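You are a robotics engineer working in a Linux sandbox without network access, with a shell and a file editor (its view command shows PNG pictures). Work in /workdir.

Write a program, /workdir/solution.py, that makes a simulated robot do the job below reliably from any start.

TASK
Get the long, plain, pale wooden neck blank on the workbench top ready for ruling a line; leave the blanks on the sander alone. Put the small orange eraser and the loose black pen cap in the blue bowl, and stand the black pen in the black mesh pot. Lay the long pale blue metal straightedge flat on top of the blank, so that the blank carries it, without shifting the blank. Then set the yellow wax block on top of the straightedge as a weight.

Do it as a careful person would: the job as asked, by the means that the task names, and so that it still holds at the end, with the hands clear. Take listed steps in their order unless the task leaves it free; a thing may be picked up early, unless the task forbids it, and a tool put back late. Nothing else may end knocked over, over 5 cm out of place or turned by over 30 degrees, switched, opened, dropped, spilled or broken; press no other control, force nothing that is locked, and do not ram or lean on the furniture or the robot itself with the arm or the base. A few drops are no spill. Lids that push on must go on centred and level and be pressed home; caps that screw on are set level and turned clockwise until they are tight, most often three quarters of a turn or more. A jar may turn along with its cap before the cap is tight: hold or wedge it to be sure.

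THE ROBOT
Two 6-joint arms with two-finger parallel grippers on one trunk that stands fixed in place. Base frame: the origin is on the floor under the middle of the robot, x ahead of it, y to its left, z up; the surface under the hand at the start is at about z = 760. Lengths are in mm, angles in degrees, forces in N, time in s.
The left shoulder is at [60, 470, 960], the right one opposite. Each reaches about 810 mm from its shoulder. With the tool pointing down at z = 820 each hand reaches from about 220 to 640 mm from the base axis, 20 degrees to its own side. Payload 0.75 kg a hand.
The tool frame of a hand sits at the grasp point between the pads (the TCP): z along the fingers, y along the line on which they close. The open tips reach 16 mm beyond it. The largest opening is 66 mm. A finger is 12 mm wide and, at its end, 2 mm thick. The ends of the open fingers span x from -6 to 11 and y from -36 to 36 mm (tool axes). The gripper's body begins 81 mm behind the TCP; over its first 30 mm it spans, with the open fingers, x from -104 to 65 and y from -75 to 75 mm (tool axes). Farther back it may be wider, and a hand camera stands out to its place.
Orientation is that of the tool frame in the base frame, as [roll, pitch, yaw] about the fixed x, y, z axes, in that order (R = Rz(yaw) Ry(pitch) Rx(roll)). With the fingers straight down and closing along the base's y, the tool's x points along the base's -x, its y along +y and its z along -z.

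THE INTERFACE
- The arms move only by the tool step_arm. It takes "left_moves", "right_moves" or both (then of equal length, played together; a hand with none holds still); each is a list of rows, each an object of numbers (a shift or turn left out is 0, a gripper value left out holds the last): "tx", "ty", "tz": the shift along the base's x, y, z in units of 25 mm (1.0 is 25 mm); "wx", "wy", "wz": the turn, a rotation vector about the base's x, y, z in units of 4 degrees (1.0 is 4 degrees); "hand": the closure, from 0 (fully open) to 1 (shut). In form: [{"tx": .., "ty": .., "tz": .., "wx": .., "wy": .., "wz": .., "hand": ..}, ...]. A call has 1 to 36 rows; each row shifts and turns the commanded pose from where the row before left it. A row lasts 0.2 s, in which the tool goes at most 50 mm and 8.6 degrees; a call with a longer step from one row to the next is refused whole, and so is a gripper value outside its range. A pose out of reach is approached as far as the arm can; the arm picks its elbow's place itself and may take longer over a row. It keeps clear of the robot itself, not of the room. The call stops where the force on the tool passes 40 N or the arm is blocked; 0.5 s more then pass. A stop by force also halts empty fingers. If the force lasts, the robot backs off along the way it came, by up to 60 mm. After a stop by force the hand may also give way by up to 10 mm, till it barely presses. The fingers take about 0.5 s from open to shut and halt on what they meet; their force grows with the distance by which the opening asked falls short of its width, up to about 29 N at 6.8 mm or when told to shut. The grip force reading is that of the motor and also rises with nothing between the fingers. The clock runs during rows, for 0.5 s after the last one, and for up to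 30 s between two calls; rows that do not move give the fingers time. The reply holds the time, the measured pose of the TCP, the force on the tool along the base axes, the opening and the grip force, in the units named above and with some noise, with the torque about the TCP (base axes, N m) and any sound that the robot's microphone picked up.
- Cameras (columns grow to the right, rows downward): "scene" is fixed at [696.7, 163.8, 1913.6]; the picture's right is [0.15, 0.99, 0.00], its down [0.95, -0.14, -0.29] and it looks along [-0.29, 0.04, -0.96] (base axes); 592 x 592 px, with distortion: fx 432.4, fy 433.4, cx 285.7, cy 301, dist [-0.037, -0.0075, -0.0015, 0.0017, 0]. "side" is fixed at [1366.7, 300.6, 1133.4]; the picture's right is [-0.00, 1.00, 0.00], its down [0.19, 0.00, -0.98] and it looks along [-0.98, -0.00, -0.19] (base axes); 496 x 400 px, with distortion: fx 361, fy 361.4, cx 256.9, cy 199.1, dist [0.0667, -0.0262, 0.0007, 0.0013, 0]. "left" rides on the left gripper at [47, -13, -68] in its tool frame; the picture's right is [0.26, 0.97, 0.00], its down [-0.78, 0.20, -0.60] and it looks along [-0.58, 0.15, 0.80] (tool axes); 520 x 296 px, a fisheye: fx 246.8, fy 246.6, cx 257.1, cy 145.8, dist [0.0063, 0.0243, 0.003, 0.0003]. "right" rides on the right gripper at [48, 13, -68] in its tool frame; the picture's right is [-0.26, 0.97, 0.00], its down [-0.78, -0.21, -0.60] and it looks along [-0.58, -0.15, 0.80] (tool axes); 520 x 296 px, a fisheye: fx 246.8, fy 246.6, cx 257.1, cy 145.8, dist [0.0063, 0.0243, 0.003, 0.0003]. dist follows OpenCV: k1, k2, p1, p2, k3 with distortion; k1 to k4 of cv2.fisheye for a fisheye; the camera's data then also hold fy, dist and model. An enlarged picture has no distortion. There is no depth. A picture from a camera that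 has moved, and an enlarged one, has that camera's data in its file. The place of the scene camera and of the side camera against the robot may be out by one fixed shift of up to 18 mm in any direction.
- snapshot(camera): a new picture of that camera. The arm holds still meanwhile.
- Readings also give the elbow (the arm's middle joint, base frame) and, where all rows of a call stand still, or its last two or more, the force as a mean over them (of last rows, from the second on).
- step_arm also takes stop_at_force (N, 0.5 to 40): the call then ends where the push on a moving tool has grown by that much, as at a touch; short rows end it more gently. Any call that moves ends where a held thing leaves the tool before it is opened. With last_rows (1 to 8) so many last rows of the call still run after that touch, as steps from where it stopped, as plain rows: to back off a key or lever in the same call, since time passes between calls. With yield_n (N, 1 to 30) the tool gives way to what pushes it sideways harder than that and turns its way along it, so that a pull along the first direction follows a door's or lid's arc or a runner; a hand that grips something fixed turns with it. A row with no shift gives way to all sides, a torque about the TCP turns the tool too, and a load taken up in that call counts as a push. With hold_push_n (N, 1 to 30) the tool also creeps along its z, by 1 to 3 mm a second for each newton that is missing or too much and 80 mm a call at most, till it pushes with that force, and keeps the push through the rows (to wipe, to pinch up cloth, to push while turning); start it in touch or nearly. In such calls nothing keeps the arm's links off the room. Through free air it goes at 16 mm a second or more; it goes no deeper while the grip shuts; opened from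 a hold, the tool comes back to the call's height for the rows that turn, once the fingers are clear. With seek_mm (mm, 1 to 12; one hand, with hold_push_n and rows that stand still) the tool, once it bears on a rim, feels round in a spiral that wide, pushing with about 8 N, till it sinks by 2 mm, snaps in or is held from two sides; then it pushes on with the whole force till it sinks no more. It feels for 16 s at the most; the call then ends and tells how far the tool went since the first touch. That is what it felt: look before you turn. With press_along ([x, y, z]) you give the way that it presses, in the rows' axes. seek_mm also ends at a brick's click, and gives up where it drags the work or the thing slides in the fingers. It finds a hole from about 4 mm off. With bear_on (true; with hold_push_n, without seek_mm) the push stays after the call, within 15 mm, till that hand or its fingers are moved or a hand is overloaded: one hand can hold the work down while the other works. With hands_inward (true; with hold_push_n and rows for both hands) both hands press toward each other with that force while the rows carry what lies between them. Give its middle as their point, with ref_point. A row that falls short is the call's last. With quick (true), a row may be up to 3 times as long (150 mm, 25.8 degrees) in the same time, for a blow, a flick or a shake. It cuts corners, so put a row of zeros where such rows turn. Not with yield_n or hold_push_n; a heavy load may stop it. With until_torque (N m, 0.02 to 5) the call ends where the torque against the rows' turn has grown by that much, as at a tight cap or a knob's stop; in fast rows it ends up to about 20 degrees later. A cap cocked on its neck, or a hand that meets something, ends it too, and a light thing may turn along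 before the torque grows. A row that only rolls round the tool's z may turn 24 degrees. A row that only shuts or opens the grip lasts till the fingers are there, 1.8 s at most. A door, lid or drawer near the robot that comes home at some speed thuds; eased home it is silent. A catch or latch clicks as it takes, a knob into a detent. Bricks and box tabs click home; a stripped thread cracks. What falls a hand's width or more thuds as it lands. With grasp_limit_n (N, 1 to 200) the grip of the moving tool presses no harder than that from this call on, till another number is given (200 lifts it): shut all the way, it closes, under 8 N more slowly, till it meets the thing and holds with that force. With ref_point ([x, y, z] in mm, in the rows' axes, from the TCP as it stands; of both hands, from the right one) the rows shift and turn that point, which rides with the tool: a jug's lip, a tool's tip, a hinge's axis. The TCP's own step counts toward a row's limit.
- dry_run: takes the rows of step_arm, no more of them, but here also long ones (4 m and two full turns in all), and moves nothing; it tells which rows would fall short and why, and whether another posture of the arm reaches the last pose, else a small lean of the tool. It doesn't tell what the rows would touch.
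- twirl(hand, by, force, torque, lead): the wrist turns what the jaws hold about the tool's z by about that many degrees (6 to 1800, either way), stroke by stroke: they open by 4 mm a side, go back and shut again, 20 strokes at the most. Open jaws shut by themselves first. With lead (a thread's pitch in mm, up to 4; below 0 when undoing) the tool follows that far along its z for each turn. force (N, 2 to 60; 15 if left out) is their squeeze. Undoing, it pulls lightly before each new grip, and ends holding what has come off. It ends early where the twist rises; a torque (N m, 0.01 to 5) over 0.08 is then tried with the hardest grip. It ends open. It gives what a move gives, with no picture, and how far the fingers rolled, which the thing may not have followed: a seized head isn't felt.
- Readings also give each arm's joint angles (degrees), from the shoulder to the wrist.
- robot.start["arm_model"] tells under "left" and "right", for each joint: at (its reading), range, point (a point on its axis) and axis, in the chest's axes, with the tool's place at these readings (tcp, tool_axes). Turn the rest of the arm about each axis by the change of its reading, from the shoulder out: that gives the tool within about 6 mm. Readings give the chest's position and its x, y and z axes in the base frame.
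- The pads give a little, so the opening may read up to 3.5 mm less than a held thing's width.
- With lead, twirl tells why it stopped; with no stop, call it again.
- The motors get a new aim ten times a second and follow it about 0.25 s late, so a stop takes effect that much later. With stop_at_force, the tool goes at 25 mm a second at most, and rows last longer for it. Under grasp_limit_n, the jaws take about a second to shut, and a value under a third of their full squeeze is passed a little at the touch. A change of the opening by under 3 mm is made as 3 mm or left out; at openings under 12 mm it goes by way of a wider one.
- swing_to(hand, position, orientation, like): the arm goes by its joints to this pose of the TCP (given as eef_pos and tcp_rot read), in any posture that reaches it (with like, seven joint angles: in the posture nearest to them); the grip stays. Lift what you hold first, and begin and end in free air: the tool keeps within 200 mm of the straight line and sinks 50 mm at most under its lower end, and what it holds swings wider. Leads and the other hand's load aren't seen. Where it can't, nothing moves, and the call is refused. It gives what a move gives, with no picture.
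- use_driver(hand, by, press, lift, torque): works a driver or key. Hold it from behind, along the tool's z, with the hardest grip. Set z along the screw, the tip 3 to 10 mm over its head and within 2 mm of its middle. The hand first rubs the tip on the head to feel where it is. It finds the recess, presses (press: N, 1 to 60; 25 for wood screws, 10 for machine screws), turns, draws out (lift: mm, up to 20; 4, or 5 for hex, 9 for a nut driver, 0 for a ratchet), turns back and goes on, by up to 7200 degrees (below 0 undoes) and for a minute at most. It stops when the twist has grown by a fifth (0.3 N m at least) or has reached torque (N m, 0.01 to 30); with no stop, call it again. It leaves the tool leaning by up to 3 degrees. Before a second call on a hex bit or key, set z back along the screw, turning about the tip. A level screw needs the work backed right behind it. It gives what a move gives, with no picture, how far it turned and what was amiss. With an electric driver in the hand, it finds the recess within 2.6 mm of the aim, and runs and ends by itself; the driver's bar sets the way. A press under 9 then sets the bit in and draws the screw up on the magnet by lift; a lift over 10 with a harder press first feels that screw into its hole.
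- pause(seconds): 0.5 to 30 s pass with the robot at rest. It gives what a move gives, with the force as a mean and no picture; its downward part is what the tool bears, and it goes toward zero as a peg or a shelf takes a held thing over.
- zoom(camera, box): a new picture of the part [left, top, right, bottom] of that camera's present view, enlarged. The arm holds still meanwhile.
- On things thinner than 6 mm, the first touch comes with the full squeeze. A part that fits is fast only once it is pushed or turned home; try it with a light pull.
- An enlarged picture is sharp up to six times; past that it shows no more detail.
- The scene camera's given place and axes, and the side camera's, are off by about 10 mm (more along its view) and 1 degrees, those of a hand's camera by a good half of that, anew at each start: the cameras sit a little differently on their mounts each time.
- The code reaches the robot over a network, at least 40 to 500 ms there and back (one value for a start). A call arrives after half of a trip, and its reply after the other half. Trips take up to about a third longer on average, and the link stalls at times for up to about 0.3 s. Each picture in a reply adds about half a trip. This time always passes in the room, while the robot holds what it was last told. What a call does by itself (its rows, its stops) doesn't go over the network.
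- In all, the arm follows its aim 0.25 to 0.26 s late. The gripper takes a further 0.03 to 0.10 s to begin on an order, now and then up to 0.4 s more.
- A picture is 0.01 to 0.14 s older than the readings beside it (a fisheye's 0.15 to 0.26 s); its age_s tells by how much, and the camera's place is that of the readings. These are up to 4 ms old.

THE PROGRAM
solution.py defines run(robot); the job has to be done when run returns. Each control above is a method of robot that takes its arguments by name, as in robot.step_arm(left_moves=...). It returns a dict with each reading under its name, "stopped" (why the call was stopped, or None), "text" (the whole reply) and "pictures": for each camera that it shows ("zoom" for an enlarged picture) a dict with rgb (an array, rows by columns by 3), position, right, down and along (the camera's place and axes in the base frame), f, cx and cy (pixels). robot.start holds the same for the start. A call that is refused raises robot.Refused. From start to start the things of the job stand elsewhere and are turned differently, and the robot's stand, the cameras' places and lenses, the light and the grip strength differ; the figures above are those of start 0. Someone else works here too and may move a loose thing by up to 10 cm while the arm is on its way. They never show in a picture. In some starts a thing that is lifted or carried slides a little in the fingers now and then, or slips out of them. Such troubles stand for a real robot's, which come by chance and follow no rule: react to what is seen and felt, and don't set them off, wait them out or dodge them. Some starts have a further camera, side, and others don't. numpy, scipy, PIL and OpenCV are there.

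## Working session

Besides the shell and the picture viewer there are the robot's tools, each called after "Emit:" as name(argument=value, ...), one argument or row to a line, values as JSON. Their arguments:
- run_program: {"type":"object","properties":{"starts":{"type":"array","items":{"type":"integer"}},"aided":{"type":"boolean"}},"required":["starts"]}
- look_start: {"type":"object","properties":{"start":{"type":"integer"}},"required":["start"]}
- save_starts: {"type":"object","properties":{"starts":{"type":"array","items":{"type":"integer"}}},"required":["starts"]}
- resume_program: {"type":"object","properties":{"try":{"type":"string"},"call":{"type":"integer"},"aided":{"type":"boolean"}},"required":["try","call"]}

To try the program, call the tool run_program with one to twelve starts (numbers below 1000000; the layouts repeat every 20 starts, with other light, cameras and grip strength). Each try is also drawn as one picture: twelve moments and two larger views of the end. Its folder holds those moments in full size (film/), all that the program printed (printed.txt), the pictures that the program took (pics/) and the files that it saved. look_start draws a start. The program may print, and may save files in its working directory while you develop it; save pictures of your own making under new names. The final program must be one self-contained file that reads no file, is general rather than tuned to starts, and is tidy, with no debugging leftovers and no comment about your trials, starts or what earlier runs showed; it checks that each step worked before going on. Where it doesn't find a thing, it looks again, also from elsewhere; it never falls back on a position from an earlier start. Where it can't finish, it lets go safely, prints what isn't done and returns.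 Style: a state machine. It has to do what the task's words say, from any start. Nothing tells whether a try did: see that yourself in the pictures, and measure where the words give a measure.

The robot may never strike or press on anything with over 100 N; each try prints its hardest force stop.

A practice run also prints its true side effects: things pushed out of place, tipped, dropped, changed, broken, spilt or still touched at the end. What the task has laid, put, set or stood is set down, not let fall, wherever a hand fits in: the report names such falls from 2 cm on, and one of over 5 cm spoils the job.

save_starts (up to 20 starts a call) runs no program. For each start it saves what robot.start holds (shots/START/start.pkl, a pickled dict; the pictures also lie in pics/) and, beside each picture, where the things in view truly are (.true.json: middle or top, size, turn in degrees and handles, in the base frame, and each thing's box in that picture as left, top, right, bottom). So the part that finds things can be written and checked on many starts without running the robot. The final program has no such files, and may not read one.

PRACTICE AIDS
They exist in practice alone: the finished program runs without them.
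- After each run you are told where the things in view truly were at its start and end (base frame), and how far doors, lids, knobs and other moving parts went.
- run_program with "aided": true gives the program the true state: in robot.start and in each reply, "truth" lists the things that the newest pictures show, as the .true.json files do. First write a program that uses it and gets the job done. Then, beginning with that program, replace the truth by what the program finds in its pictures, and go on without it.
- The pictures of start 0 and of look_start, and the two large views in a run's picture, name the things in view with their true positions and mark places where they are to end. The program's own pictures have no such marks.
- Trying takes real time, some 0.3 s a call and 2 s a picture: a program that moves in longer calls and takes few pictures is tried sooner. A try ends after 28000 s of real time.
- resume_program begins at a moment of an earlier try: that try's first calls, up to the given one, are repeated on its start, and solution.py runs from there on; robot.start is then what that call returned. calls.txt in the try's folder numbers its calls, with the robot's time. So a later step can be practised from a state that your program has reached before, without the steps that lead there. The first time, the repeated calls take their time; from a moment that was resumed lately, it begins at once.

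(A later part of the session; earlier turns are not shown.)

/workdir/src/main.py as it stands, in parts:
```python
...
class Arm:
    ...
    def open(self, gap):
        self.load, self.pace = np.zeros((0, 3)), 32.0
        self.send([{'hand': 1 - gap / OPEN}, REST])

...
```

Emit:
run_program(
  starts=[200,201,202,203,204,205,206,207,208,209],
)

```text
start 200: the program ran to its end; ended at 473 s after 196 calls; force stops 0; side effects: none; picture: runs/016_start200/film.png
truly, at the start (base frame, mm): eraser middle [398.0, 211.0, 788.0], turned 0.0 degrees; parts bowl middle [583.0, 211.0, 785.0], turned -76.0 degrees; pen cap middle [394.0, -42.0, 787.0], turned -87.0 degrees; ballpoint pen middle [388.0, 80.0, 786.0], turned 1.0 degrees; pen pot middle [536.0, -94.0, 809.0], turned 142.0 degrees; straightedge middle [328.0, 400.0, 771.0], turned -90.0 degrees; long neck blank middle [400.0, 330.0, 771.0], turned -90.0 degrees; wax block middle [612.0, 339.0, 771.0], turned -106.0 degrees; idler roller middle [267.0, -273.0, 995.0], slid to 0.0 (shut 0.0, open 6.0); belt tension lever middle [497.0, -213.0, 997.0], turned to 0.0 degrees (shut 0.0, open 60.0); sander cord middle [333.0, -149.0, 754.0]; shaped neck middle [491.0, -289.0, 1085.0], turned -4.0 degrees; motor pulley middle [496.0, -209.0, 853.0], turned to -0.0 degrees (shut 0.0, open 360.0); rough neck blank middle [491.0, -292.0, 1045.0], turned -4.0 degrees; sander plug middle [300.0, -130.0, 685.0], turned -90.0 degrees; sander switch middle [350.0, -291.0, 796.0], turned to -0.0 degrees (shut 0.0, open 50.0)
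truly, at the end (base frame, mm): eraser middle [592.0, 221.0, 770.0], turned 127.0 degrees; parts bowl middle [583.0, 212.0, 785.0], turned -75.0 degrees; pen cap middle [577.0, 193.0, 769.0], turned -97.0 degrees; ballpoint pen middle [552.0, -87.0, 829.0], turned 177.0 degrees; pen pot middle [536.0, -94.0, 809.0], turned 143.0 degrees; straightedge middle [398.0, 400.0, 793.0], turned -90.0 degrees; long neck blank middle [400.0, 330.0, 771.0], turned -90.0 degrees; wax block middle [397.0, 367.0, 815.0], turned 90.0 degrees; idler roller middle [267.0, -273.0, 995.0], slid to 0.0 (shut 0.0, open 6.0); shaped neck middle [491.0, -289.0, 1085.0], turned -4.0 degrees; belt tension lever middle [497.0, -213.0, 997.0], turned to 0.0 degrees (shut 0.0, open 60.0); rough neck blank middle [491.0, -292.0, 1045.0], turned -4.0 degrees
truly, parts that move: idler roller slides from 0 (shut) to 6 (open) mm: 0 at the start, 0 to 0 on the way, 0 at the end; belt tension lever turns from 0 (shut) to 60 (open) degrees: 0 at the start, 0 to 0 on the way, 0 at the end; motor pulley turns from 0 (shut) to 360 (open) degrees: -0 at the start, -0 to -0 on the way, -0 at the end; sander switch turns from 0 (shut) to 50 (open) degrees: -0 at the start, -0 to -0 on the way, -0 at the end; bar clamp pad slides from -20 (shut) to 19 (open) mm: 0 at the start, 0 to 0 on the way, 0 at the end; bar clamp screw turns from -1800 (shut) to 1710 (open) degrees: 0 at the start, 0 to 0 on the way, 0 at the end; bar clamp jaw slides from -29 (shut) to 133 (open) mm: 0 at the start, 0 to 0 on the way, 0 at the end; sanding disc turns from 0 (shut) to 360 (open) degrees: -0 at the start, -0 to -0 on the way, -0 at the end
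All steps are done.

start 201: the program ran to its end; ended at 454 s after 188 calls; force stops 0; side effects: none; picture: runs/016_start201/film.png
truly, at the start (base frame, mm): eraser middle [398.0, 211.0, 788.0], turned 0.0 degrees; parts bowl middle [571.0, 189.0, 785.0], turned 169.0 degrees; pen cap middle [394.0, -42.0, 787.0], turned -87.0 degrees; ballpoint pen middle [388.0, 80.0, 786.0], turned 1.0 degrees; pen pot middle [505.0, -45.0, 809.0], turned 106.0 degrees; straightedge middle [328.0, 400.0, 771.0], turned -90.0 degrees; long neck blank middle [400.0, 330.0, 771.0], turned -90.0 degrees; wax block middle [495.0, 369.0, 771.0], turned -127.0 degrees; shaped neck middle [491.0, -289.0, 1085.0], turned -4.0 degrees; rough neck blank middle [491.0, -292.0, 1045.0], turned -4.0 degrees; idler roller middle [267.0, -273.0, 995.0], slid to 0.0 (shut 0.0, open 6.0); disc table middle [632.0, -430.0, 976.0], turned to 0.0 degrees (shut 0.0, open 45.0); belt tension lever middle [497.0, -213.0, 997.0], turned to 0.0 degrees (shut 0.0, open 60.0); sanding disc middle [640.0, -307.0, 995.0], turned to -0.0 degrees (shut 0.0, open 360.0); sander switch middle [350.0, -291.0, 796.0], turned to -0.0 degrees (shut 0.0, open 50.0); motor pulley middle [496.0, -209.0, 853.0], turned to -0.0 degrees (shut 0.0, open 360.0)
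truly, at the end (base frame, mm): eraser middle [561.0, 173.0, 770.0], turned -29.0 degrees; parts bowl middle [571.0, 188.0, 785.0], turned 169.0 degrees; pen cap middle [594.0, 191.0, 769.0], turned -155.0 degrees; ballpoint pen middle [523.0, -61.0, 832.0], turned 175.0 degrees; pen pot middle [505.0, -45.0, 809.0], turned 106.0 degrees; straightedge middle [401.0, 400.0, 793.0], turned -90.0 degrees; long neck blank middle [400.0, 330.0, 771.0], turned -90.0 degrees; wax block middle [403.0, 367.0, 815.0], turned 90.0 degrees; shaped neck middle [491.0, -289.0, 1085.0], turned -4.0 degrees; rough neck blank middle [491.0, -292.0, 1045.0], turned -4.0 degrees; idler roller middle [267.0, -273.0, 995.0], slid to 0.0 (shut 0.0, open 6.0); disc table middle [632.0, -430.0, 976.0], turned to 0.0 degrees (shut 0.0, open 45.0); belt tension lever middle [497.0, -213.0, 997.0], turned to 0.0 degrees (shut 0.0, open 60.0); sanding disc middle [640.0, -307.0, 995.0], turned to -0.0 degrees (shut 0.0, open 360.0); sander switch middle [350.0, -291.0, 796.0], turned to -0.0 degrees (shut 0.0, open 50.0); motor pulley middle [496.0, -209.0, 853.0], turned to -0.0 degrees (shut 0.0, open 360.0)
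truly, parts that move: idler roller slides from 0 (shut) to 6 (open) mm: 0 at the start, 0 to 0 on the way, 0 at the end; disc table turns from 0 (shut) to 45 (open) degrees: 0 at the start, 0 to 0 on the way, 0 at the end; belt tension lever turns from 0 (shut) to 60 (open) degrees: 0 at the start, 0 to 0 on the way, 0 at the end; sanding disc turns from 0 (shut) to 360 (open) degrees: -0 at the start, -0 to -0 on the way, -0 at the end; sander switch turns from 0 (shut) to 50 (open) degrees: -0 at the start, -0 to -0 on the way, -0 at the end; motor pulley turns from 0 (shut) to 360 (open) degrees: -0 at the start, -0 to -0 on the way, -0 at the end; bar clamp screw turns from -1800 (shut) to 1710 (open) degrees: 0 at the start, 0 to 0 on the way, 0 at the end
All steps are done.

start 202: the program ran to its end; ended at 458 s after 188 calls; force stops 0; side effects: none; picture: runs/016_start202/film.png
truly, at the start (base frame, mm): eraser middle [348.0, 261.0, 788.0], turned 0.0 degrees; parts bowl middle [518.0, 227.0, 785.0], turned 69.0 degrees; pen cap middle [344.0, 8.0, 787.0], turned -87.0 degrees; ballpoint pen middle [338.0, 130.0, 786.0], turned 1.0 degrees; pen pot middle [523.0, 66.0, 809.0], turned 162.0 degrees; straightedge middle [278.0, 450.0, 771.0], turned -90.0 degrees; long neck blank middle [350.0, 380.0, 771.0], turned -90.0 degrees; wax block middle [471.0, 359.0, 771.0], turned -46.0 degrees; disc table middle [582.0, -380.0, 976.0], turned to 0.0 degrees (shut 0.0, open 45.0); rough neck blank middle [441.0, -242.0, 1045.0], turned -4.0 degrees; tracking knob middle [231.0, -307.0, 995.0], turned to -0.0 degrees (shut -270.0, open 270.0); shaped neck middle [441.0, -239.0, 1085.0], turned -4.0 degrees; sanding disc middle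 [590.0, -257.0, 995.0], turned to -0.0 degrees (shut 0.0, open 360.0); idler roller middle [217.0, -223.0, 995.0], slid to 0.0 (shut 0.0, open 6.0); belt tension lever middle [447.0, -163.0, 997.0], turned to 0.0 degrees (shut 0.0, open 60.0); table lock knob middle [666.0, -354.0, 905.0], turned to -0.0 degrees (shut 0.0, open 90.0)
truly, at the end (base frame, mm): eraser middle [531.0, 238.0, 770.0], turned -30.0 degrees; parts bowl middle [521.0, 226.0, 785.0], turned 71.0 degrees; pen cap middle [520.0, 209.0, 769.0], turned -115.0 degrees; ballpoint pen middle [499.0, 65.0, 832.0], turned 156.0 degrees; pen pot middle [523.0, 66.0, 809.0], turned 162.0 degrees; straightedge middle [351.0, 450.0, 793.0], turned -90.0 degrees; long neck blank middle [350.0, 380.0, 771.0], turned -90.0 degrees; wax block middle [351.0, 416.0, 815.0], turned -90.0 degrees; disc table middle [582.0, -380.0, 976.0], turned to 0.0 degrees (shut 0.0, open 45.0); rough neck blank middle [441.0, -242.0, 1045.0], turned -4.0 degrees; tracking knob middle [231.0, -307.0, 995.0], turned to -0.0 degrees (shut -270.0, open 270.0); shaped neck middle [441.0, -239.0, 1085.0], turned -4.0 degrees; sanding disc middle [590.0, -257.0, 995.0], turned to -0.0 degrees (shut 0.0, open 360.0); idler roller middle [217.0, -223.0, 995.0], slid to 0.0 (shut 0.0, open 6.0); belt tension lever middle [447.0, -163.0, 997.0], turned to 0.0 degrees (shut 0.0, open 60.0); table lock knob middle [666.0, -354.0, 905.0], turned to -0.0 degrees (shut 0.0, open 90.0)
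truly, parts that move: disc table turns from 0 (shut) to 45 (open) degrees: 0 at the start, 0 to 0 on the way, 0 at the end; tracking knob turns from -270 (shut) to 270 (open) degrees: -0 at the start, -0 to -0 on the way, -0 at the end; sanding disc turns from 0 (shut) to 360 (open) degrees: -0 at the start, -0 to -0 on the way, -0 at the end; idler roller slides from 0 (shut) to 6 (open) mm: 0 at the start, 0 to 0 on the way, 0 at the end; belt tension lever turns from 0 (shut) to 60 (open) degrees: 0 at the start, 0 to 0 on the way, 0 at the end; table lock knob turns from 0 (shut) to 90 (open) degrees: -0 at the start, -0 to -0 on the way, -0 at the end; bar clamp screw turns from -1800 (shut) to 1710 (open) degrees: 0 at the start, 0 to 0 on the way, 0 at the end; motor pulley turns from 0 (shut) to 360 (open) degrees: -0 at the start, -0 to -0 on the way, -0 at the end
All steps are done.

start 203: the program ran to its end; ended at 413 s after 201 calls; force stops 0; side effects: none; picture: runs/016_start203/film.png
truly, at the start (base frame, mm): eraser middle [398.0, 211.0, 788.0], turned 0.0 degrees; parts bowl middle [501.0, 267.0, 785.0], turned -92.0 degrees; pen cap middle [394.0, -42.0, 787.0], turned -87.0 degrees; ballpoint pen middle [388.0, 80.0, 786.0], turned 1.0 degrees; pen pot middle [544.0, 22.0, 809.0], turned 6.0 degrees; straightedge middle [328.0, 400.0, 771.0], turned -90.0 degrees; long neck blank middle [400.0, 330.0, 771.0], turned -90.0 degrees; wax block middle [509.0, 425.0, 771.0], turned 65.0 degrees; idler roller middle [267.0, -273.0, 995.0], slid to 0.0 (shut 0.0, open 6.0); belt tension lever middle [497.0, -213.0, 997.0], turned to 0.0 degrees (shut 0.0, open 60.0); sander cord middle [333.0, -149.0, 754.0]; shaped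 neck middle [491.0, -289.0, 1085.0], turned -4.0 degrees; motor pulley middle [496.0, -209.0, 853.0], turned to -0.0 degrees (shut 0.0, open 360.0); rough neck blank middle [491.0, -292.0, 1045.0], turned -4.0 degrees; sander plug middle [300.0, -130.0, 685.0], turned -90.0 degrees; sander switch middle [350.0, -291.0, 796.0], turned to -0.0 degrees (shut 0.0, open 50.0)
truly, at the end (base frame, mm): eraser middle [515.0, 277.0, 770.0], turned -26.0 degrees; parts bowl middle [507.0, 264.0, 785.0], turned -91.0 degrees; pen cap middle [509.0, 248.0, 769.0], turned -109.0 degrees; ballpoint pen middle [547.0, 20.0, 834.0], turned -178.0 degrees; pen pot middle [544.0, 22.0, 809.0], turned 6.0 degrees; straightedge middle [403.0, 402.0, 793.0], turned -90.0 degrees; long neck blank middle [400.0, 330.0, 771.0], turned -90.0 degrees; wax block middle [406.0, 363.0, 815.0], turned -90.0 degrees; idler roller middle [267.0, -273.0, 995.0], slid to 0.0 (shut 0.0, open 6.0); shaped neck middle [491.0, -289.0, 1085.0], turned -4.0 degrees; belt tension lever middle [497.0, -213.0, 997.0], turned to 0.0 degrees (shut 0.0, open 60.0); rough neck blank middle [491.0, -292.0, 1045.0], turned -4.0 degrees; sander cord middle [333.0, -149.0, 754.0]
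truly, parts that move: idler roller slides from 0 (shut) to 6 (open) mm: 0 at the start, 0 to 0 on the way, 0 at the end; belt tension lever turns from 0 (shut) to 60 (open) degrees: 0 at the start, 0 to 0 on the way, 0 at the end; motor pulley turns from 0 (shut) to 360 (open) degrees: -0 at the start, -0 to -0 on the way, -0 at the end; sander switch turns from 0 (shut) to 50 (open) degrees: -0 at the start, -0 to -0 on the way, -0 at the end; bar clamp screw turns from -1800 (shut) to 1710 (open) degrees: 0 at the start, 0 to 0 on the way, 0 at the end; bar clamp pad slides from -20 (shut) to 19 (open) mm: 0 at the start, 0 to 0 on the way, 0 at the end; bar clamp jaw slides from -29 (shut) to 133 (open) mm: 0 at the start, 0 to 0 on the way, 0 at the end; sanding disc turns from 0 (shut) to 360 (open) degrees: -0 at the start, -0 to -0 on the way, -0 at the end
All steps are done.

start 204: the program ran to its end; ended at 420 s after 196 calls; force stops 0; side effects: none; picture: runs/016_start204/film.png
truly, at the start (base frame, mm): eraser middle [348.0, 261.0, 788.0], turned 0.0 degrees; parts bowl middle [551.0, 219.0, 785.0], turned 90.0 degrees; pen cap middle [344.0, 8.0, 787.0], turned -87.0 degrees; ballpoint pen middle [338.0, 130.0, 786.0], turned 1.0 degrees; pen pot middle [500.0, 62.0, 809.0], turned -77.0 degrees; straightedge middle [278.0, 450.0, 771.0], turned -90.0 degrees; long neck blank middle [350.0, 380.0, 771.0], turned -90.0 degrees; wax block middle [447.0, 324.0, 771.0], turned -13.0 degrees; disc table middle [582.0, -380.0, 976.0], turned to 0.0 degrees (shut 0.0, open 45.0); rough neck blank middle [441.0, -242.0, 1045.0], turned -4.0 degrees; tracking knob middle [231.0, -307.0, 995.0], turned to -0.0 degrees (shut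 -270.0, open 270.0); shaped neck middle [441.0, -239.0, 1085.0], turned -4.0 degrees; sanding disc middle [590.0, -257.0, 995.0], turned to -0.0 degrees (shut 0.0, open 360.0); idler roller middle [217.0, -223.0, 995.0], slid to 0.0 (shut 0.0, open 6.0); belt tension lever middle [447.0, -163.0, 997.0], turned to 0.0 degrees (shut 0.0, open 60.0); table lock knob middle [666.0, -354.0, 905.0], turned to -0.0 degrees (shut 0.0, open 90.0)
truly, at the end (base frame, mm): eraser middle [556.0, 204.0, 770.0], turned 24.0 degrees; parts bowl middle [552.0, 215.0, 785.0], turned 90.0 degrees; pen cap middle [561.0, 232.0, 769.0], turned -82.0 degrees; ballpoint pen middle [505.0, 61.0, 821.0], turned 139.0 degrees; pen pot middle [500.0, 62.0, 809.0], turned -77.0 degrees; straightedge middle [349.0, 450.0, 793.0], turned -90.0 degrees; long neck blank middle [350.0, 380.0, 771.0], turned -90.0 degrees; wax block middle [348.0, 415.0, 815.0], turned -90.0 degrees; disc table middle [582.0, -380.0, 976.0], turned to 0.0 degrees (shut 0.0, open 45.0); rough neck blank middle [441.0, -242.0, 1045.0], turned -4.0 degrees; tracking knob middle [231.0, -307.0, 995.0], turned to -0.0 degrees (shut -270.0, open 270.0); shaped neck middle [441.0, -239.0, 1085.0], turned -4.0 degrees; sanding disc middle [590.0, -257.0, 995.0], turned to -0.0 degrees (shut 0.0, open 360.0); idler roller middle [217.0, -223.0, 995.0], slid to 0.0 (shut 0.0, open 6.0); belt tension lever middle [447.0, -163.0, 997.0], turned to 0.0 degrees (shut 0.0, open 60.0); table lock knob middle [666.0, -354.0, 905.0], turned to -0.0 degrees (shut 0.0, open 90.0)
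truly, parts that move: disc table turns from 0 (shut) to 45 (open) degrees: 0 at the start, 0 to 0 on the way, 0 at the end; tracking knob turns from -270 (shut) to 270 (open) degrees: -0 at the start, -0 to -0 on the way, -0 at the end; sanding disc turns from 0 (shut) to 360 (open) degrees: -0 at the start, -0 to -0 on the way, -0 at the end; idler roller slides from 0 (shut) to 6 (open) mm: 0 at the start, 0 to 0 on the way, 0 at the end; belt tension lever turns from 0 (shut) to 60 (open) degrees: 0 at the start, 0 to 0 on the way, 0 at the end; table lock knob turns from 0 (shut) to 90 (open) degrees: -0 at the start, -0 to -0 on the way, -0 at the end; bar clamp screw turns from -1800 (shut) to 1710 (open) degrees: 0 at the start, 0 to 0 on the way, 0 at the end; motor pulley turns from 0 (shut) to 360 (open) degrees: -0 at the start, -0 to -0 on the way, -0 at the end
All steps are done.

start 205: the program ran to its end; ended at 525 s after 215 calls; force stops 0; side effects: none; picture: runs/016_start205/film.png
truly, at the start (base frame, mm): eraser middle [398.0, 211.0, 788.0], turned 0.0 degrees; parts bowl middle [582.0, 160.0, 785.0], turned -143.0 degrees; pen cap middle [394.0, -42.0, 787.0], turned -87.0 degrees; ballpoint pen middle [388.0, 80.0, 786.0], turned 1.0 degrees; pen pot middle [535.0, -26.0, 809.0], turned -127.0 degrees; straightedge middle [328.0, 400.0, 771.0], turned -90.0 degrees; long neck blank middle [400.0, 330.0, 771.0], turned -90.0 degrees; wax block middle [552.0, 311.0, 771.0], turned -124.0 degrees; tracking knob middle [281.0, -357.0, 995.0], turned to -0.0 degrees (shut -270.0, open 270.0); shaped neck middle [491.0, -289.0, 1085.0], turned -4.0 degrees; rough neck blank middle [491.0, -292.0, 1045.0], turned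 -4.0 degrees; idler roller middle [267.0, -273.0, 995.0], slid to 0.0 (shut 0.0, open 6.0); disc table middle [632.0, -430.0, 976.0], turned to 0.0 degrees (shut 0.0, open 45.0); belt tension lever middle [497.0, -213.0, 997.0], turned to 0.0 degrees (shut 0.0, open 60.0); sanding disc middle [640.0, -307.0, 995.0], turned to -0.0 degrees (shut 0.0, open 360.0); sander switch middle [350.0, -291.0, 796.0], turned to -0.0 degrees (shut 0.0, open 50.0)
truly, at the end (base frame, mm): eraser middle [592.0, 171.0, 770.0], turned -50.0 degrees; parts bowl middle [582.0, 160.0, 785.0], turned -142.0 degrees; pen cap middle [591.0, 149.0, 781.0], turned -20.0 degrees; ballpoint pen middle [538.0, -24.0, 834.0], turned 178.0 degrees; pen pot middle [535.0, -26.0, 809.0], turned -127.0 degrees; straightedge middle [404.0, 400.0, 793.0], turned -89.0 degrees; long neck blank middle [400.0, 330.0, 771.0], turned -90.0 degrees; wax block middle [407.0, 367.0, 815.0], turned 91.0 degrees; tracking knob middle [281.0, -357.0, 995.0], turned to -0.0 degrees (shut -270.0, open 270.0); shaped neck middle [491.0, -289.0, 1085.0], turned -4.0 degrees; rough neck blank middle [491.0, -292.0, 1045.0], turned -4.0 degrees; idler roller middle [267.0, -273.0, 995.0], slid to 0.0 (shut 0.0, open 6.0); disc table middle [632.0, -430.0, 976.0], turned to 0.0 degrees (shut 0.0, open 45.0); belt tension lever middle [497.0, -213.0, 997.0], turned to 0.0 degrees (shut 0.0, open 60.0); sanding disc middle [640.0, -307.0, 995.0], turned to -0.0 degrees (shut 0.0, open 360.0); sander switch middle [350.0, -291.0, 796.0], turned to -0.0 degrees (shut 0.0, open 50.0)
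truly, parts that move: tracking knob turns from -270 (shut) to 270 (open) degrees: -0 at the start, -0 to -0 on the way, -0 at the end; idler roller slides from 0 (shut) to 6 (open) mm: 0 at the start, 0 to 0 on the way, 0 at the end; disc table turns from 0 (shut) to 45 (open) degrees: 0 at the start, 0 to 0 on the way, 0 at the end; belt tension lever turns from 0 (shut) to 60 (open) degrees: 0 at the start, 0 to 0 on the way, 0 at the end; sanding disc turns from 0 (shut) to 360 (open) degrees: -0 at the start, -0 to -0 on the way, -0 at the end; sander switch turns from 0 (shut) to 50 (open) degrees: -0 at the start, -0 to -0 on the way, -0 at the end; motor pulley turns from 0 (shut) to 360 (open) degrees: -0 at the start, -0 to -0 on the way, -0 at the end; bar clamp screw turns from -1800 (shut) to 1710 (open) degrees: 0 at the start, 0 to 0 on the way, 0 at the end
GRASP: a move was stopped: stopped in row 7 (left hand): the held thing left the tool; the commanded pose is now the measured one
All steps are done.

start 206: the program ran to its end; ended at 408 s after 197 calls; force stops 0; side effects: none; picture: runs/016_start206/film.png
truly, at the start (base frame, mm): eraser middle [398.0, 211.0, 788.0], turned 0.0 degrees; parts bowl middle [527.0, 193.0, 785.0], turned 67.0 degrees; pen cap middle [394.0, -42.0, 787.0], turned -87.0 degrees; ballpoint pen middle [388.0, 80.0, 786.0], turned 1.0 degrees; pen pot middle [558.0, -44.0, 809.0], turned 175.0 degrees; straightedge middle [328.0, 400.0, 771.0], turned -90.0 degrees; long neck blank middle [400.0, 330.0, 771.0], turned -90.0 degrees; wax block middle [538.0, 374.0, 771.0], turned -118.0 degrees; tracking knob middle [281.0, -357.0, 995.0], turned to -0.0 degrees (shut -270.0, open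 270.0); shaped neck middle [491.0, -289.0, 1085.0], turned -4.0 degrees; rough neck blank middle [491.0, -292.0, 1045.0], turned -4.0 degrees; idler roller middle [267.0, -273.0, 995.0], slid to 0.0 (shut 0.0, open 6.0); disc table middle [632.0, -430.0, 976.0], turned to 0.0 degrees (shut 0.0, open 45.0); belt tension lever middle [497.0, -213.0, 997.0], turned to 0.0 degrees (shut 0.0, open 60.0); sanding disc middle [640.0, -307.0, 995.0], turned to -0.0 degrees (shut 0.0, open 360.0); sander switch middle [350.0, -291.0, 796.0], turned to -0.0 degrees (shut 0.0, open 50.0)
truly, at the end (base frame, mm): eraser middle [528.0, 178.0, 770.0], turned -18.0 degrees; parts bowl middle [529.0, 193.0, 785.0], turned 67.0 degrees; pen cap middle [544.0, 201.0, 769.0], turned -127.0 degrees; ballpoint pen middle [570.0, -28.0, 830.0], turned -178.0 degrees; pen pot middle [558.0, -44.0, 809.0], turned 175.0 degrees; straightedge middle [402.0, 400.0, 793.0], turned -89.0 degrees; long neck blank middle [400.0, 330.0, 771.0], turned -90.0 degrees; wax block middle [404.0, 370.0, 815.0], turned 90.0 degrees; tracking knob middle [281.0, -357.0, 995.0], turned to -0.0 degrees (shut -270.0, open 270.0); shaped neck middle [491.0, -289.0, 1085.0], turned -4.0 degrees; rough neck blank middle [491.0, -292.0, 1045.0], turned -4.0 degrees; idler roller middle [267.0, -273.0, 995.0], slid to 0.0 (shut 0.0, open 6.0); disc table middle [632.0, -430.0, 976.0], turned to 0.0 degrees (shut 0.0, open 45.0); belt tension lever middle [497.0, -213.0, 997.0], turned to 0.0 degrees (shut 0.0, open 60.0); sanding disc middle [640.0, -307.0, 995.0], turned to -0.0 degrees (shut 0.0, open 360.0); sander switch middle [350.0, -291.0, 796.0], turned to -0.0 degrees (shut 0.0, open 50.0)
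truly, parts that move: tracking knob turns from -270 (shut) to 270 (open) degrees: -0 at the start, -0 to -0 on the way, -0 at the end; idler roller slides from 0 (shut) to 6 (open) mm: 0 at the start, 0 to 0 on the way, 0 at the end; disc table turns from 0 (shut) to 45 (open) degrees: 0 at the start, 0 to 0 on the way, 0 at the end; belt tension lever turns from 0 (shut) to 60 (open) degrees: 0 at the start, 0 to 0 on the way, 0 at the end; sanding disc turns from 0 (shut) to 360 (open) degrees: -0 at the start, -0 to -0 on the way, -0 at the end; sander switch turns from 0 (shut) to 50 (open) degrees: -0 at the start, -0 to -0 on the way, -0 at the end; motor pulley turns from 0 (shut) to 360 (open) degrees: -0 at the start, -0 to -0 on the way, -0 at the end
All steps are done.

start 207: the program ran to its end; ended at 472 s after 199 calls; force stops 0; side effects: none; picture: runs/016_start207/film.png
truly, at the start (base frame, mm): eraser middle [398.0, 211.0, 788.0], turned 0.0 degrees; parts bowl middle [559.0, 107.0, 785.0], turned 86.0 degrees; pen cap middle [394.0, -42.0, 787.0], turned -87.0 degrees; ballpoint pen middle [388.0, 80.0, 786.0], turned 1.0 degrees; pen pot middle [495.0, -47.0, 809.0], turned 114.0 degrees; straightedge middle [328.0, 400.0, 771.0], turned -90.0 degrees; long neck blank middle [400.0, 330.0, 771.0], turned -90.0 degrees; wax block middle [607.0, 259.0, 771.0], turned 110.0 degrees; tracking knob middle [281.0, -357.0, 995.0], turned to -0.0 degrees (shut -270.0, open 270.0); shaped neck middle [491.0, -289.0, 1085.0], turned -4.0 degrees; rough neck blank middle [491.0, -292.0, 1045.0], turned -4.0 degrees; idler roller middle [267.0, -273.0, 995.0], slid to 0.0 (shut 0.0, open 6.0); disc table middle [632.0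, -430.0, 976.0], turned to 0.0 degrees (shut 0.0, open 45.0); belt tension lever middle [497.0, -213.0, 997.0], turned to 0.0 degrees (shut 0.0, open 60.0); sanding disc middle [640.0, -307.0, 995.0], turned to -0.0 degrees (shut 0.0, open 360.0); sander switch middle [350.0, -291.0, 796.0], turned to -0.0 degrees (shut 0.0, open 50.0)
truly, at the end (base frame, mm): eraser middle [560.0, 115.0, 770.0], turned 137.0 degrees; parts bowl middle [556.0, 103.0, 785.0], turned 85.0 degrees; pen cap middle [553.0, 85.0, 777.0], turned 104.0 degrees; ballpoint pen middle [497.0, -51.0, 834.0], turned 175.0 degrees; pen pot middle [495.0, -47.0, 809.0], turned 114.0 degrees; straightedge middle [399.0, 400.0, 793.0], turned -90.0 degrees; long neck blank middle [400.0, 330.0, 771.0], turned -90.0 degrees; wax block middle [401.0, 366.0, 815.0], turned 91.0 degrees; tracking knob middle [281.0, -357.0, 995.0], turned to -0.0 degrees (shut -270.0, open 270.0); shaped neck middle [491.0, -289.0, 1085.0], turned -4.0 degrees; rough neck blank middle [491.0, -292.0, 1045.0], turned -4.0 degrees; idler roller middle [267.0, -273.0, 995.0], slid to 0.0 (shut 0.0, open 6.0); disc table middle [632.0, -430.0, 976.0], turned to 0.0 degrees (shut 0.0, open 45.0); belt tension lever middle [497.0, -213.0, 997.0], turned to 0.0 degrees (shut 0.0, open 60.0); sanding disc middle [640.0, -307.0, 995.0], turned to -0.0 degrees (shut 0.0, open 360.0); sander switch middle [350.0, -291.0, 796.0], turned to -0.0 degrees (shut 0.0, open 50.0)
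truly, parts that move: tracking knob turns from -270 (shut) to 270 (open) degrees: -0 at the start, -0 to -0 on the way, -0 at the end; idler roller slides from 0 (shut) to 6 (open) mm: 0 at the start, 0 to 0 on the way, 0 at the end; disc table turns from 0 (shut) to 45 (open) degrees: 0 at the start, 0 to 0 on the way, 0 at the end; belt tension lever turns from 0 (shut) to 60 (open) degrees: 0 at the start, 0 to 0 on the way, 0 at the end; sanding disc turns from 0 (shut) to 360 (open) degrees: -0 at the start, -0 to -0 on the way, -0 at the end; sander switch turns from 0 (shut) to 50 (open) degrees: -0 at the start, -0 to -0 on the way, -0 at the end; motor pulley turns from 0 (shut) to 360 (open) degrees: -0 at the start, -0 to -0 on the way, -0 at the end; bar clamp screw turns from -1800 (shut) to 1710 (open) degrees: 0 at the start, 0 to 0 on the way, 0 at the end
All steps are done.

start 208: the program ran to its end; ended at 419 s after 195 calls; force stops 0; side effects: none; picture: runs/016_start208/film.png
truly, at the start (base frame, mm): eraser middle [398.0, 211.0, 788.0], turned 0.0 degrees; parts bowl middle [573.0, 149.0, 785.0], turned 149.0 degrees; pen cap middle [394.0, -42.0, 787.0], turned -87.0 degrees; ballpoint pen middle [388.0, 80.0, 786.0], turned 1.0 degrees; pen pot middle [493.0, -7.0, 809.0], turned -88.0 degrees; straightedge middle [328.0, 400.0, 771.0], turned -90.0 degrees; long neck blank middle [400.0, 330.0, 771.0], turned -90.0 degrees; wax block middle [510.0, 283.0, 771.0], turned 31.0 degrees; tracking knob middle [281.0, -357.0, 995.0], turned to -0.0 degrees (shut -270.0, open 270.0); shaped neck middle [491.0, -289.0, 1085.0], turned -4.0 degrees; rough neck blank middle [491.0, -292.0, 1045.0], turned -4.0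 degrees; idler roller middle [267.0, -273.0, 995.0], slid to 0.0 (shut 0.0, open 6.0); disc table middle [632.0, -430.0, 976.0], turned to 0.0 degrees (shut 0.0, open 45.0); belt tension lever middle [497.0, -213.0, 997.0], turned to 0.0 degrees (shut 0.0, open 60.0); sanding disc middle [640.0, -307.0, 995.0], turned to -0.0 degrees (shut 0.0, open 360.0); sander switch middle [350.0, -291.0, 796.0], turned to -0.0 degrees (shut 0.0, open 50.0)
truly, at the end (base frame, mm): eraser middle [571.0, 141.0, 770.0], turned 2.0 degrees; parts bowl middle [573.0, 150.0, 785.0], turned 149.0 degrees; pen cap middle [572.0, 164.0, 769.0], turned -87.0 degrees; ballpoint pen middle [495.0, -7.0, 834.0], turned 175.0 degrees; pen pot middle [493.0, -7.0, 809.0], turned -88.0 degrees; straightedge middle [403.0, 400.0, 793.0], turned -90.0 degrees; long neck blank middle [400.0, 330.0, 771.0], turned -90.0 degrees; wax block middle [406.0, 367.0, 815.0], turned -90.0 degrees; tracking knob middle [281.0, -357.0, 995.0], turned to -0.0 degrees (shut -270.0, open 270.0); shaped neck middle [491.0, -289.0, 1085.0], turned -4.0 degrees; rough neck blank middle [491.0, -292.0, 1045.0], turned -4.0 degrees; idler roller middle [267.0, -273.0, 995.0], slid to 0.0 (shut 0.0, open 6.0); disc table middle [632.0, -430.0, 976.0], turned to 0.0 degrees (shut 0.0, open 45.0); belt tension lever middle [497.0, -213.0, 997.0], turned to 0.0 degrees (shut 0.0, open 60.0); sanding disc middle [640.0, -307.0, 995.0], turned to -0.0 degrees (shut 0.0, open 360.0); sander switch middle [350.0, -291.0, 796.0], turned to -0.0 degrees (shut 0.0, open 50.0)
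truly, parts that move: tracking knob turns from -270 (shut) to 270 (open) degrees: -0 at the start, -0 to -0 on the way, -0 at the end; idler roller slides from 0 (shut) to 6 (open) mm: 0 at the start, 0 to 0 on the way, 0 at the end; disc table turns from 0 (shut) to 45 (open) degrees: 0 at the start, 0 to 0 on the way, 0 at the end; belt tension lever turns from 0 (shut) to 60 (open) degrees: 0 at the start, 0 to 0 on the way, 0 at the end; sanding disc turns from 0 (shut) to 360 (open) degrees: -0 at the start, -0 to -0 on the way, -0 at the end; sander switch turns from 0 (shut) to 50 (open) degrees: -0 at the start, -0 to -0 on the way, -0 at the end; motor pulley turns from 0 (shut) to 360 (open) degrees: -0 at the start, -0 to -0 on the way, -0 at the end
All steps are done.

start 209: the program ran to its end; ended at 416 s after 183 calls; force stops 0; side effects: none; picture: runs/016_start209/film.png
truly, at the start (base frame, mm): eraser middle [398.0, 211.0, 788.0], turned 0.0 degrees; parts bowl middle [576.0, 92.0, 785.0], turned -51.0 degrees; pen cap middle [394.0, -42.0, 787.0], turned -87.0 degrees; ballpoint pen middle [388.0, 80.0, 786.0], turned 1.0 degrees; pen pot middle [531.0, -56.0, 809.0], turned -153.0 degrees; straightedge middle [328.0, 400.0, 771.0], turned -90.0 degrees; long neck blank middle [400.0, 330.0, 771.0], turned -90.0 degrees; wax block middle [556.0, 287.0, 771.0], turned -20.0 degrees; tracking knob middle [281.0, -357.0, 995.0], turned to -0.0 degrees (shut -270.0, open 270.0); shaped neck middle [491.0, -289.0, 1085.0], turned -4.0 degrees; rough neck blank middle [491.0, -292.0, 1045.0], turned -4.0 degrees; idler roller middle [267.0, -273.0, 995.0], slid to 0.0 (shut 0.0, open 6.0); disc table middle [632.0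, -430.0, 976.0], turned to 0.0 degrees (shut 0.0, open 45.0); belt tension lever middle [497.0, -213.0, 997.0], turned to 0.0 degrees (shut 0.0, open 60.0); sanding disc middle [640.0, -307.0, 995.0], turned to -0.0 degrees (shut 0.0, open 360.0); sander switch middle [350.0, -291.0, 796.0], turned to -0.0 degrees (shut 0.0, open 50.0)
truly, at the end (base frame, mm): eraser middle [583.0, 103.0, 770.0], turned 137.0 degrees; parts bowl middle [572.0, 94.0, 785.0], turned -52.0 degrees; pen cap middle [562.0, 87.0, 769.0], turned 54.0 degrees; ballpoint pen middle [513.0, -50.0, 830.0], turned -174.0 degrees; pen pot middle [531.0, -56.0, 809.0], turned -153.0 degrees; straightedge middle [403.0, 399.0, 793.0], turned -90.0 degrees; long neck blank middle [400.0, 330.0, 771.0], turned -90.0 degrees; wax block middle [406.0, 365.0, 815.0], turned -90.0 degrees; tracking knob middle [281.0, -357.0, 995.0], turned to -0.0 degrees (shut -270.0, open 270.0); shaped neck middle [491.0, -289.0, 1085.0], turned -4.0 degrees; rough neck blank middle [491.0, -292.0, 1045.0], turned -4.0 degrees; idler roller middle [267.0, -273.0, 995.0], slid to 0.0 (shut 0.0, open 6.0); disc table middle [632.0, -430.0, 976.0], turned to 0.0 degrees (shut 0.0, open 45.0); belt tension lever middle [497.0, -213.0, 997.0], turned to 0.0 degrees (shut 0.0, open 60.0); sanding disc middle [640.0, -307.0, 995.0], turned to -0.0 degrees (shut 0.0, open 360.0); sander switch middle [350.0, -291.0, 796.0], turned to -0.0 degrees (shut 0.0, open 50.0)
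truly, parts that move: tracking knob turns from -270 (shut) to 270 (open) degrees: -0 at the start, -0 to -0 on the way, -0 at the end; idler roller slides from 0 (shut) to 6 (open) mm: 0 at the start, 0 to 0 on the way, 0 at the end; disc table turns from 0 (shut) to 45 (open) degrees: 0 at the start, 0 to 0 on the way, 0 at the end; belt tension lever turns from 0 (shut) to 60 (open) degrees: 0 at the start, 0 to 0 on the way, 0 at the end; sanding disc turns from 0 (shut) to 360 (open) degrees: -0 at the start, -0 to -0 on the way, -0 at the end; sander switch turns from 0 (shut) to 50 (open) degrees: -0 at the start, -0 to -0 on the way, -0 at the end; motor pulley turns from 0 (shut) to 360 (open) degrees: -0 at the start, -0 to -0 on the way, -0 at the end; bar clamp screw turns from -1800 (shut) to 1710 (open) degrees: 0 at the start, 0 to 0 on the way, 0 at the end
All steps are done.
```

View /workdir/runs/016_start205/film.png

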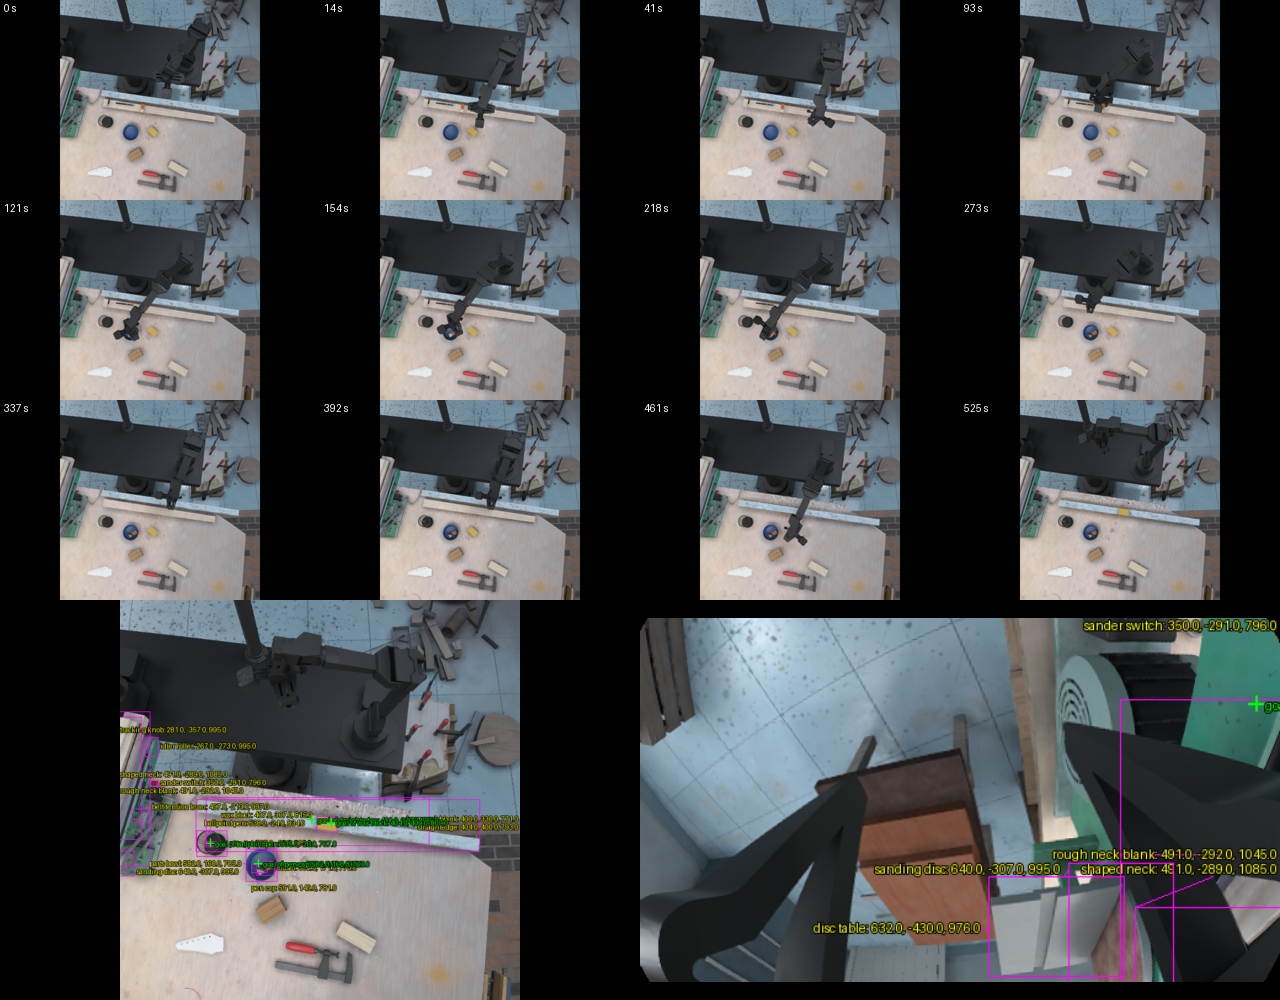

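```bash
cd /workdir; ls runs/016_start205 runs/016_start205/film; ls runs/016_start205/pics | wc -l; ls runs/016_start205/pics | grep png | tail -12; cat runs/016_start*/printed.txt; python -c "
from PIL import Image; import glob
for f in sorted(glob.glob('runs/016_start205/film/*')): print(f, Image.open(f).size if f.endswith(('png','jpg')) else '')"
```

```text
runs/016_start205:
calls.txt
film
film.png
pics
printed.txt
solution.py

runs/016_start205/film:
00_0s.png
01_14s.png
02_41s.png
03_93s.png
04_121s.png
05_154s.png
06_218s.png
07_273s.png
08_337s.png
09_392s.png
10_461s.png
11_525s.png
90
186_scene.png
197_left.png
209_left.png
210_scene.png
215_left.png
228_left.png
229_scene.png
242_left.png
245_scene.png
246_zoom.png
247_zoom.png
248_zoom.png
All steps are done.
All steps are done.
All steps are done.
All steps are done.
All steps are done.
GRASP: a move was stopped: stopped in row 7 (left hand): the held thing left the tool; the commanded pose is now the measured one
All steps are done.
All steps are done.
All steps are done.
All steps are done.
All steps are done.
runs/016_start205/film/00_0s.png (640, 400)
runs/016_start205/film/01_14s.png (640, 400)
runs/016_start205/film/02_41s.png (640, 400)
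runs/016_start205/film/03_93s.png (640, 400)
runs/016_start205/film/04_121s.png (640, 400)
runs/016_start205/film/05_154s.png (640, 400)
runs/016_start205/film/06_218s.png (640, 400)
runs/016_start205/film/07_273s.png (640, 400)
runs/016_start205/film/08_337s.png (640, 400)
runs/016_start205/film/09_392s.png (640, 400)
runs/016_start205/film/10_461s.png (640, 400)
runs/016_start205/film/11_525s.png (640, 400)
```

```bash
cd /workdir; cat > dev/ends.py <<'EOF'
import sys,glob,os
from PIL import Image, ImageDraw
dirs=sorted(glob.glob(f'/workdir/runs/{sys.argv[1]}_start*'))
W=320; cols=4
out=Image.new('RGB',(cols*W*1+0,((2*len(dirs)+cols-1)//cols)*W*3//4))
for i,d in enumerate(dirs):
    z=sorted(glob.glob(d+'/pics/*_zoom.png'))[-3:]
    for k,f in enumerate((z[2],z[1])):
        im=Image.open(f).convert('RGB'); w,h=im.size; im=im.crop((0,h//8,w,h*7//8)).resize((W,W*3//4),Image.LANCZOS)
        ImageDraw.Draw(im).text((4,4),d.split('start')[-1],fill=(255,255,0))
        n=2*i+k; out.paste(im,(n%cols*W,n//cols*W*3//4))
out.save('/workdir/view/ends.png')
EOF
python dev/ends.py 016; grep -n "left the tool" -B3 -A3 runs/016_start205/calls.txt | cut -c1-200
```

```text
(no output)
```

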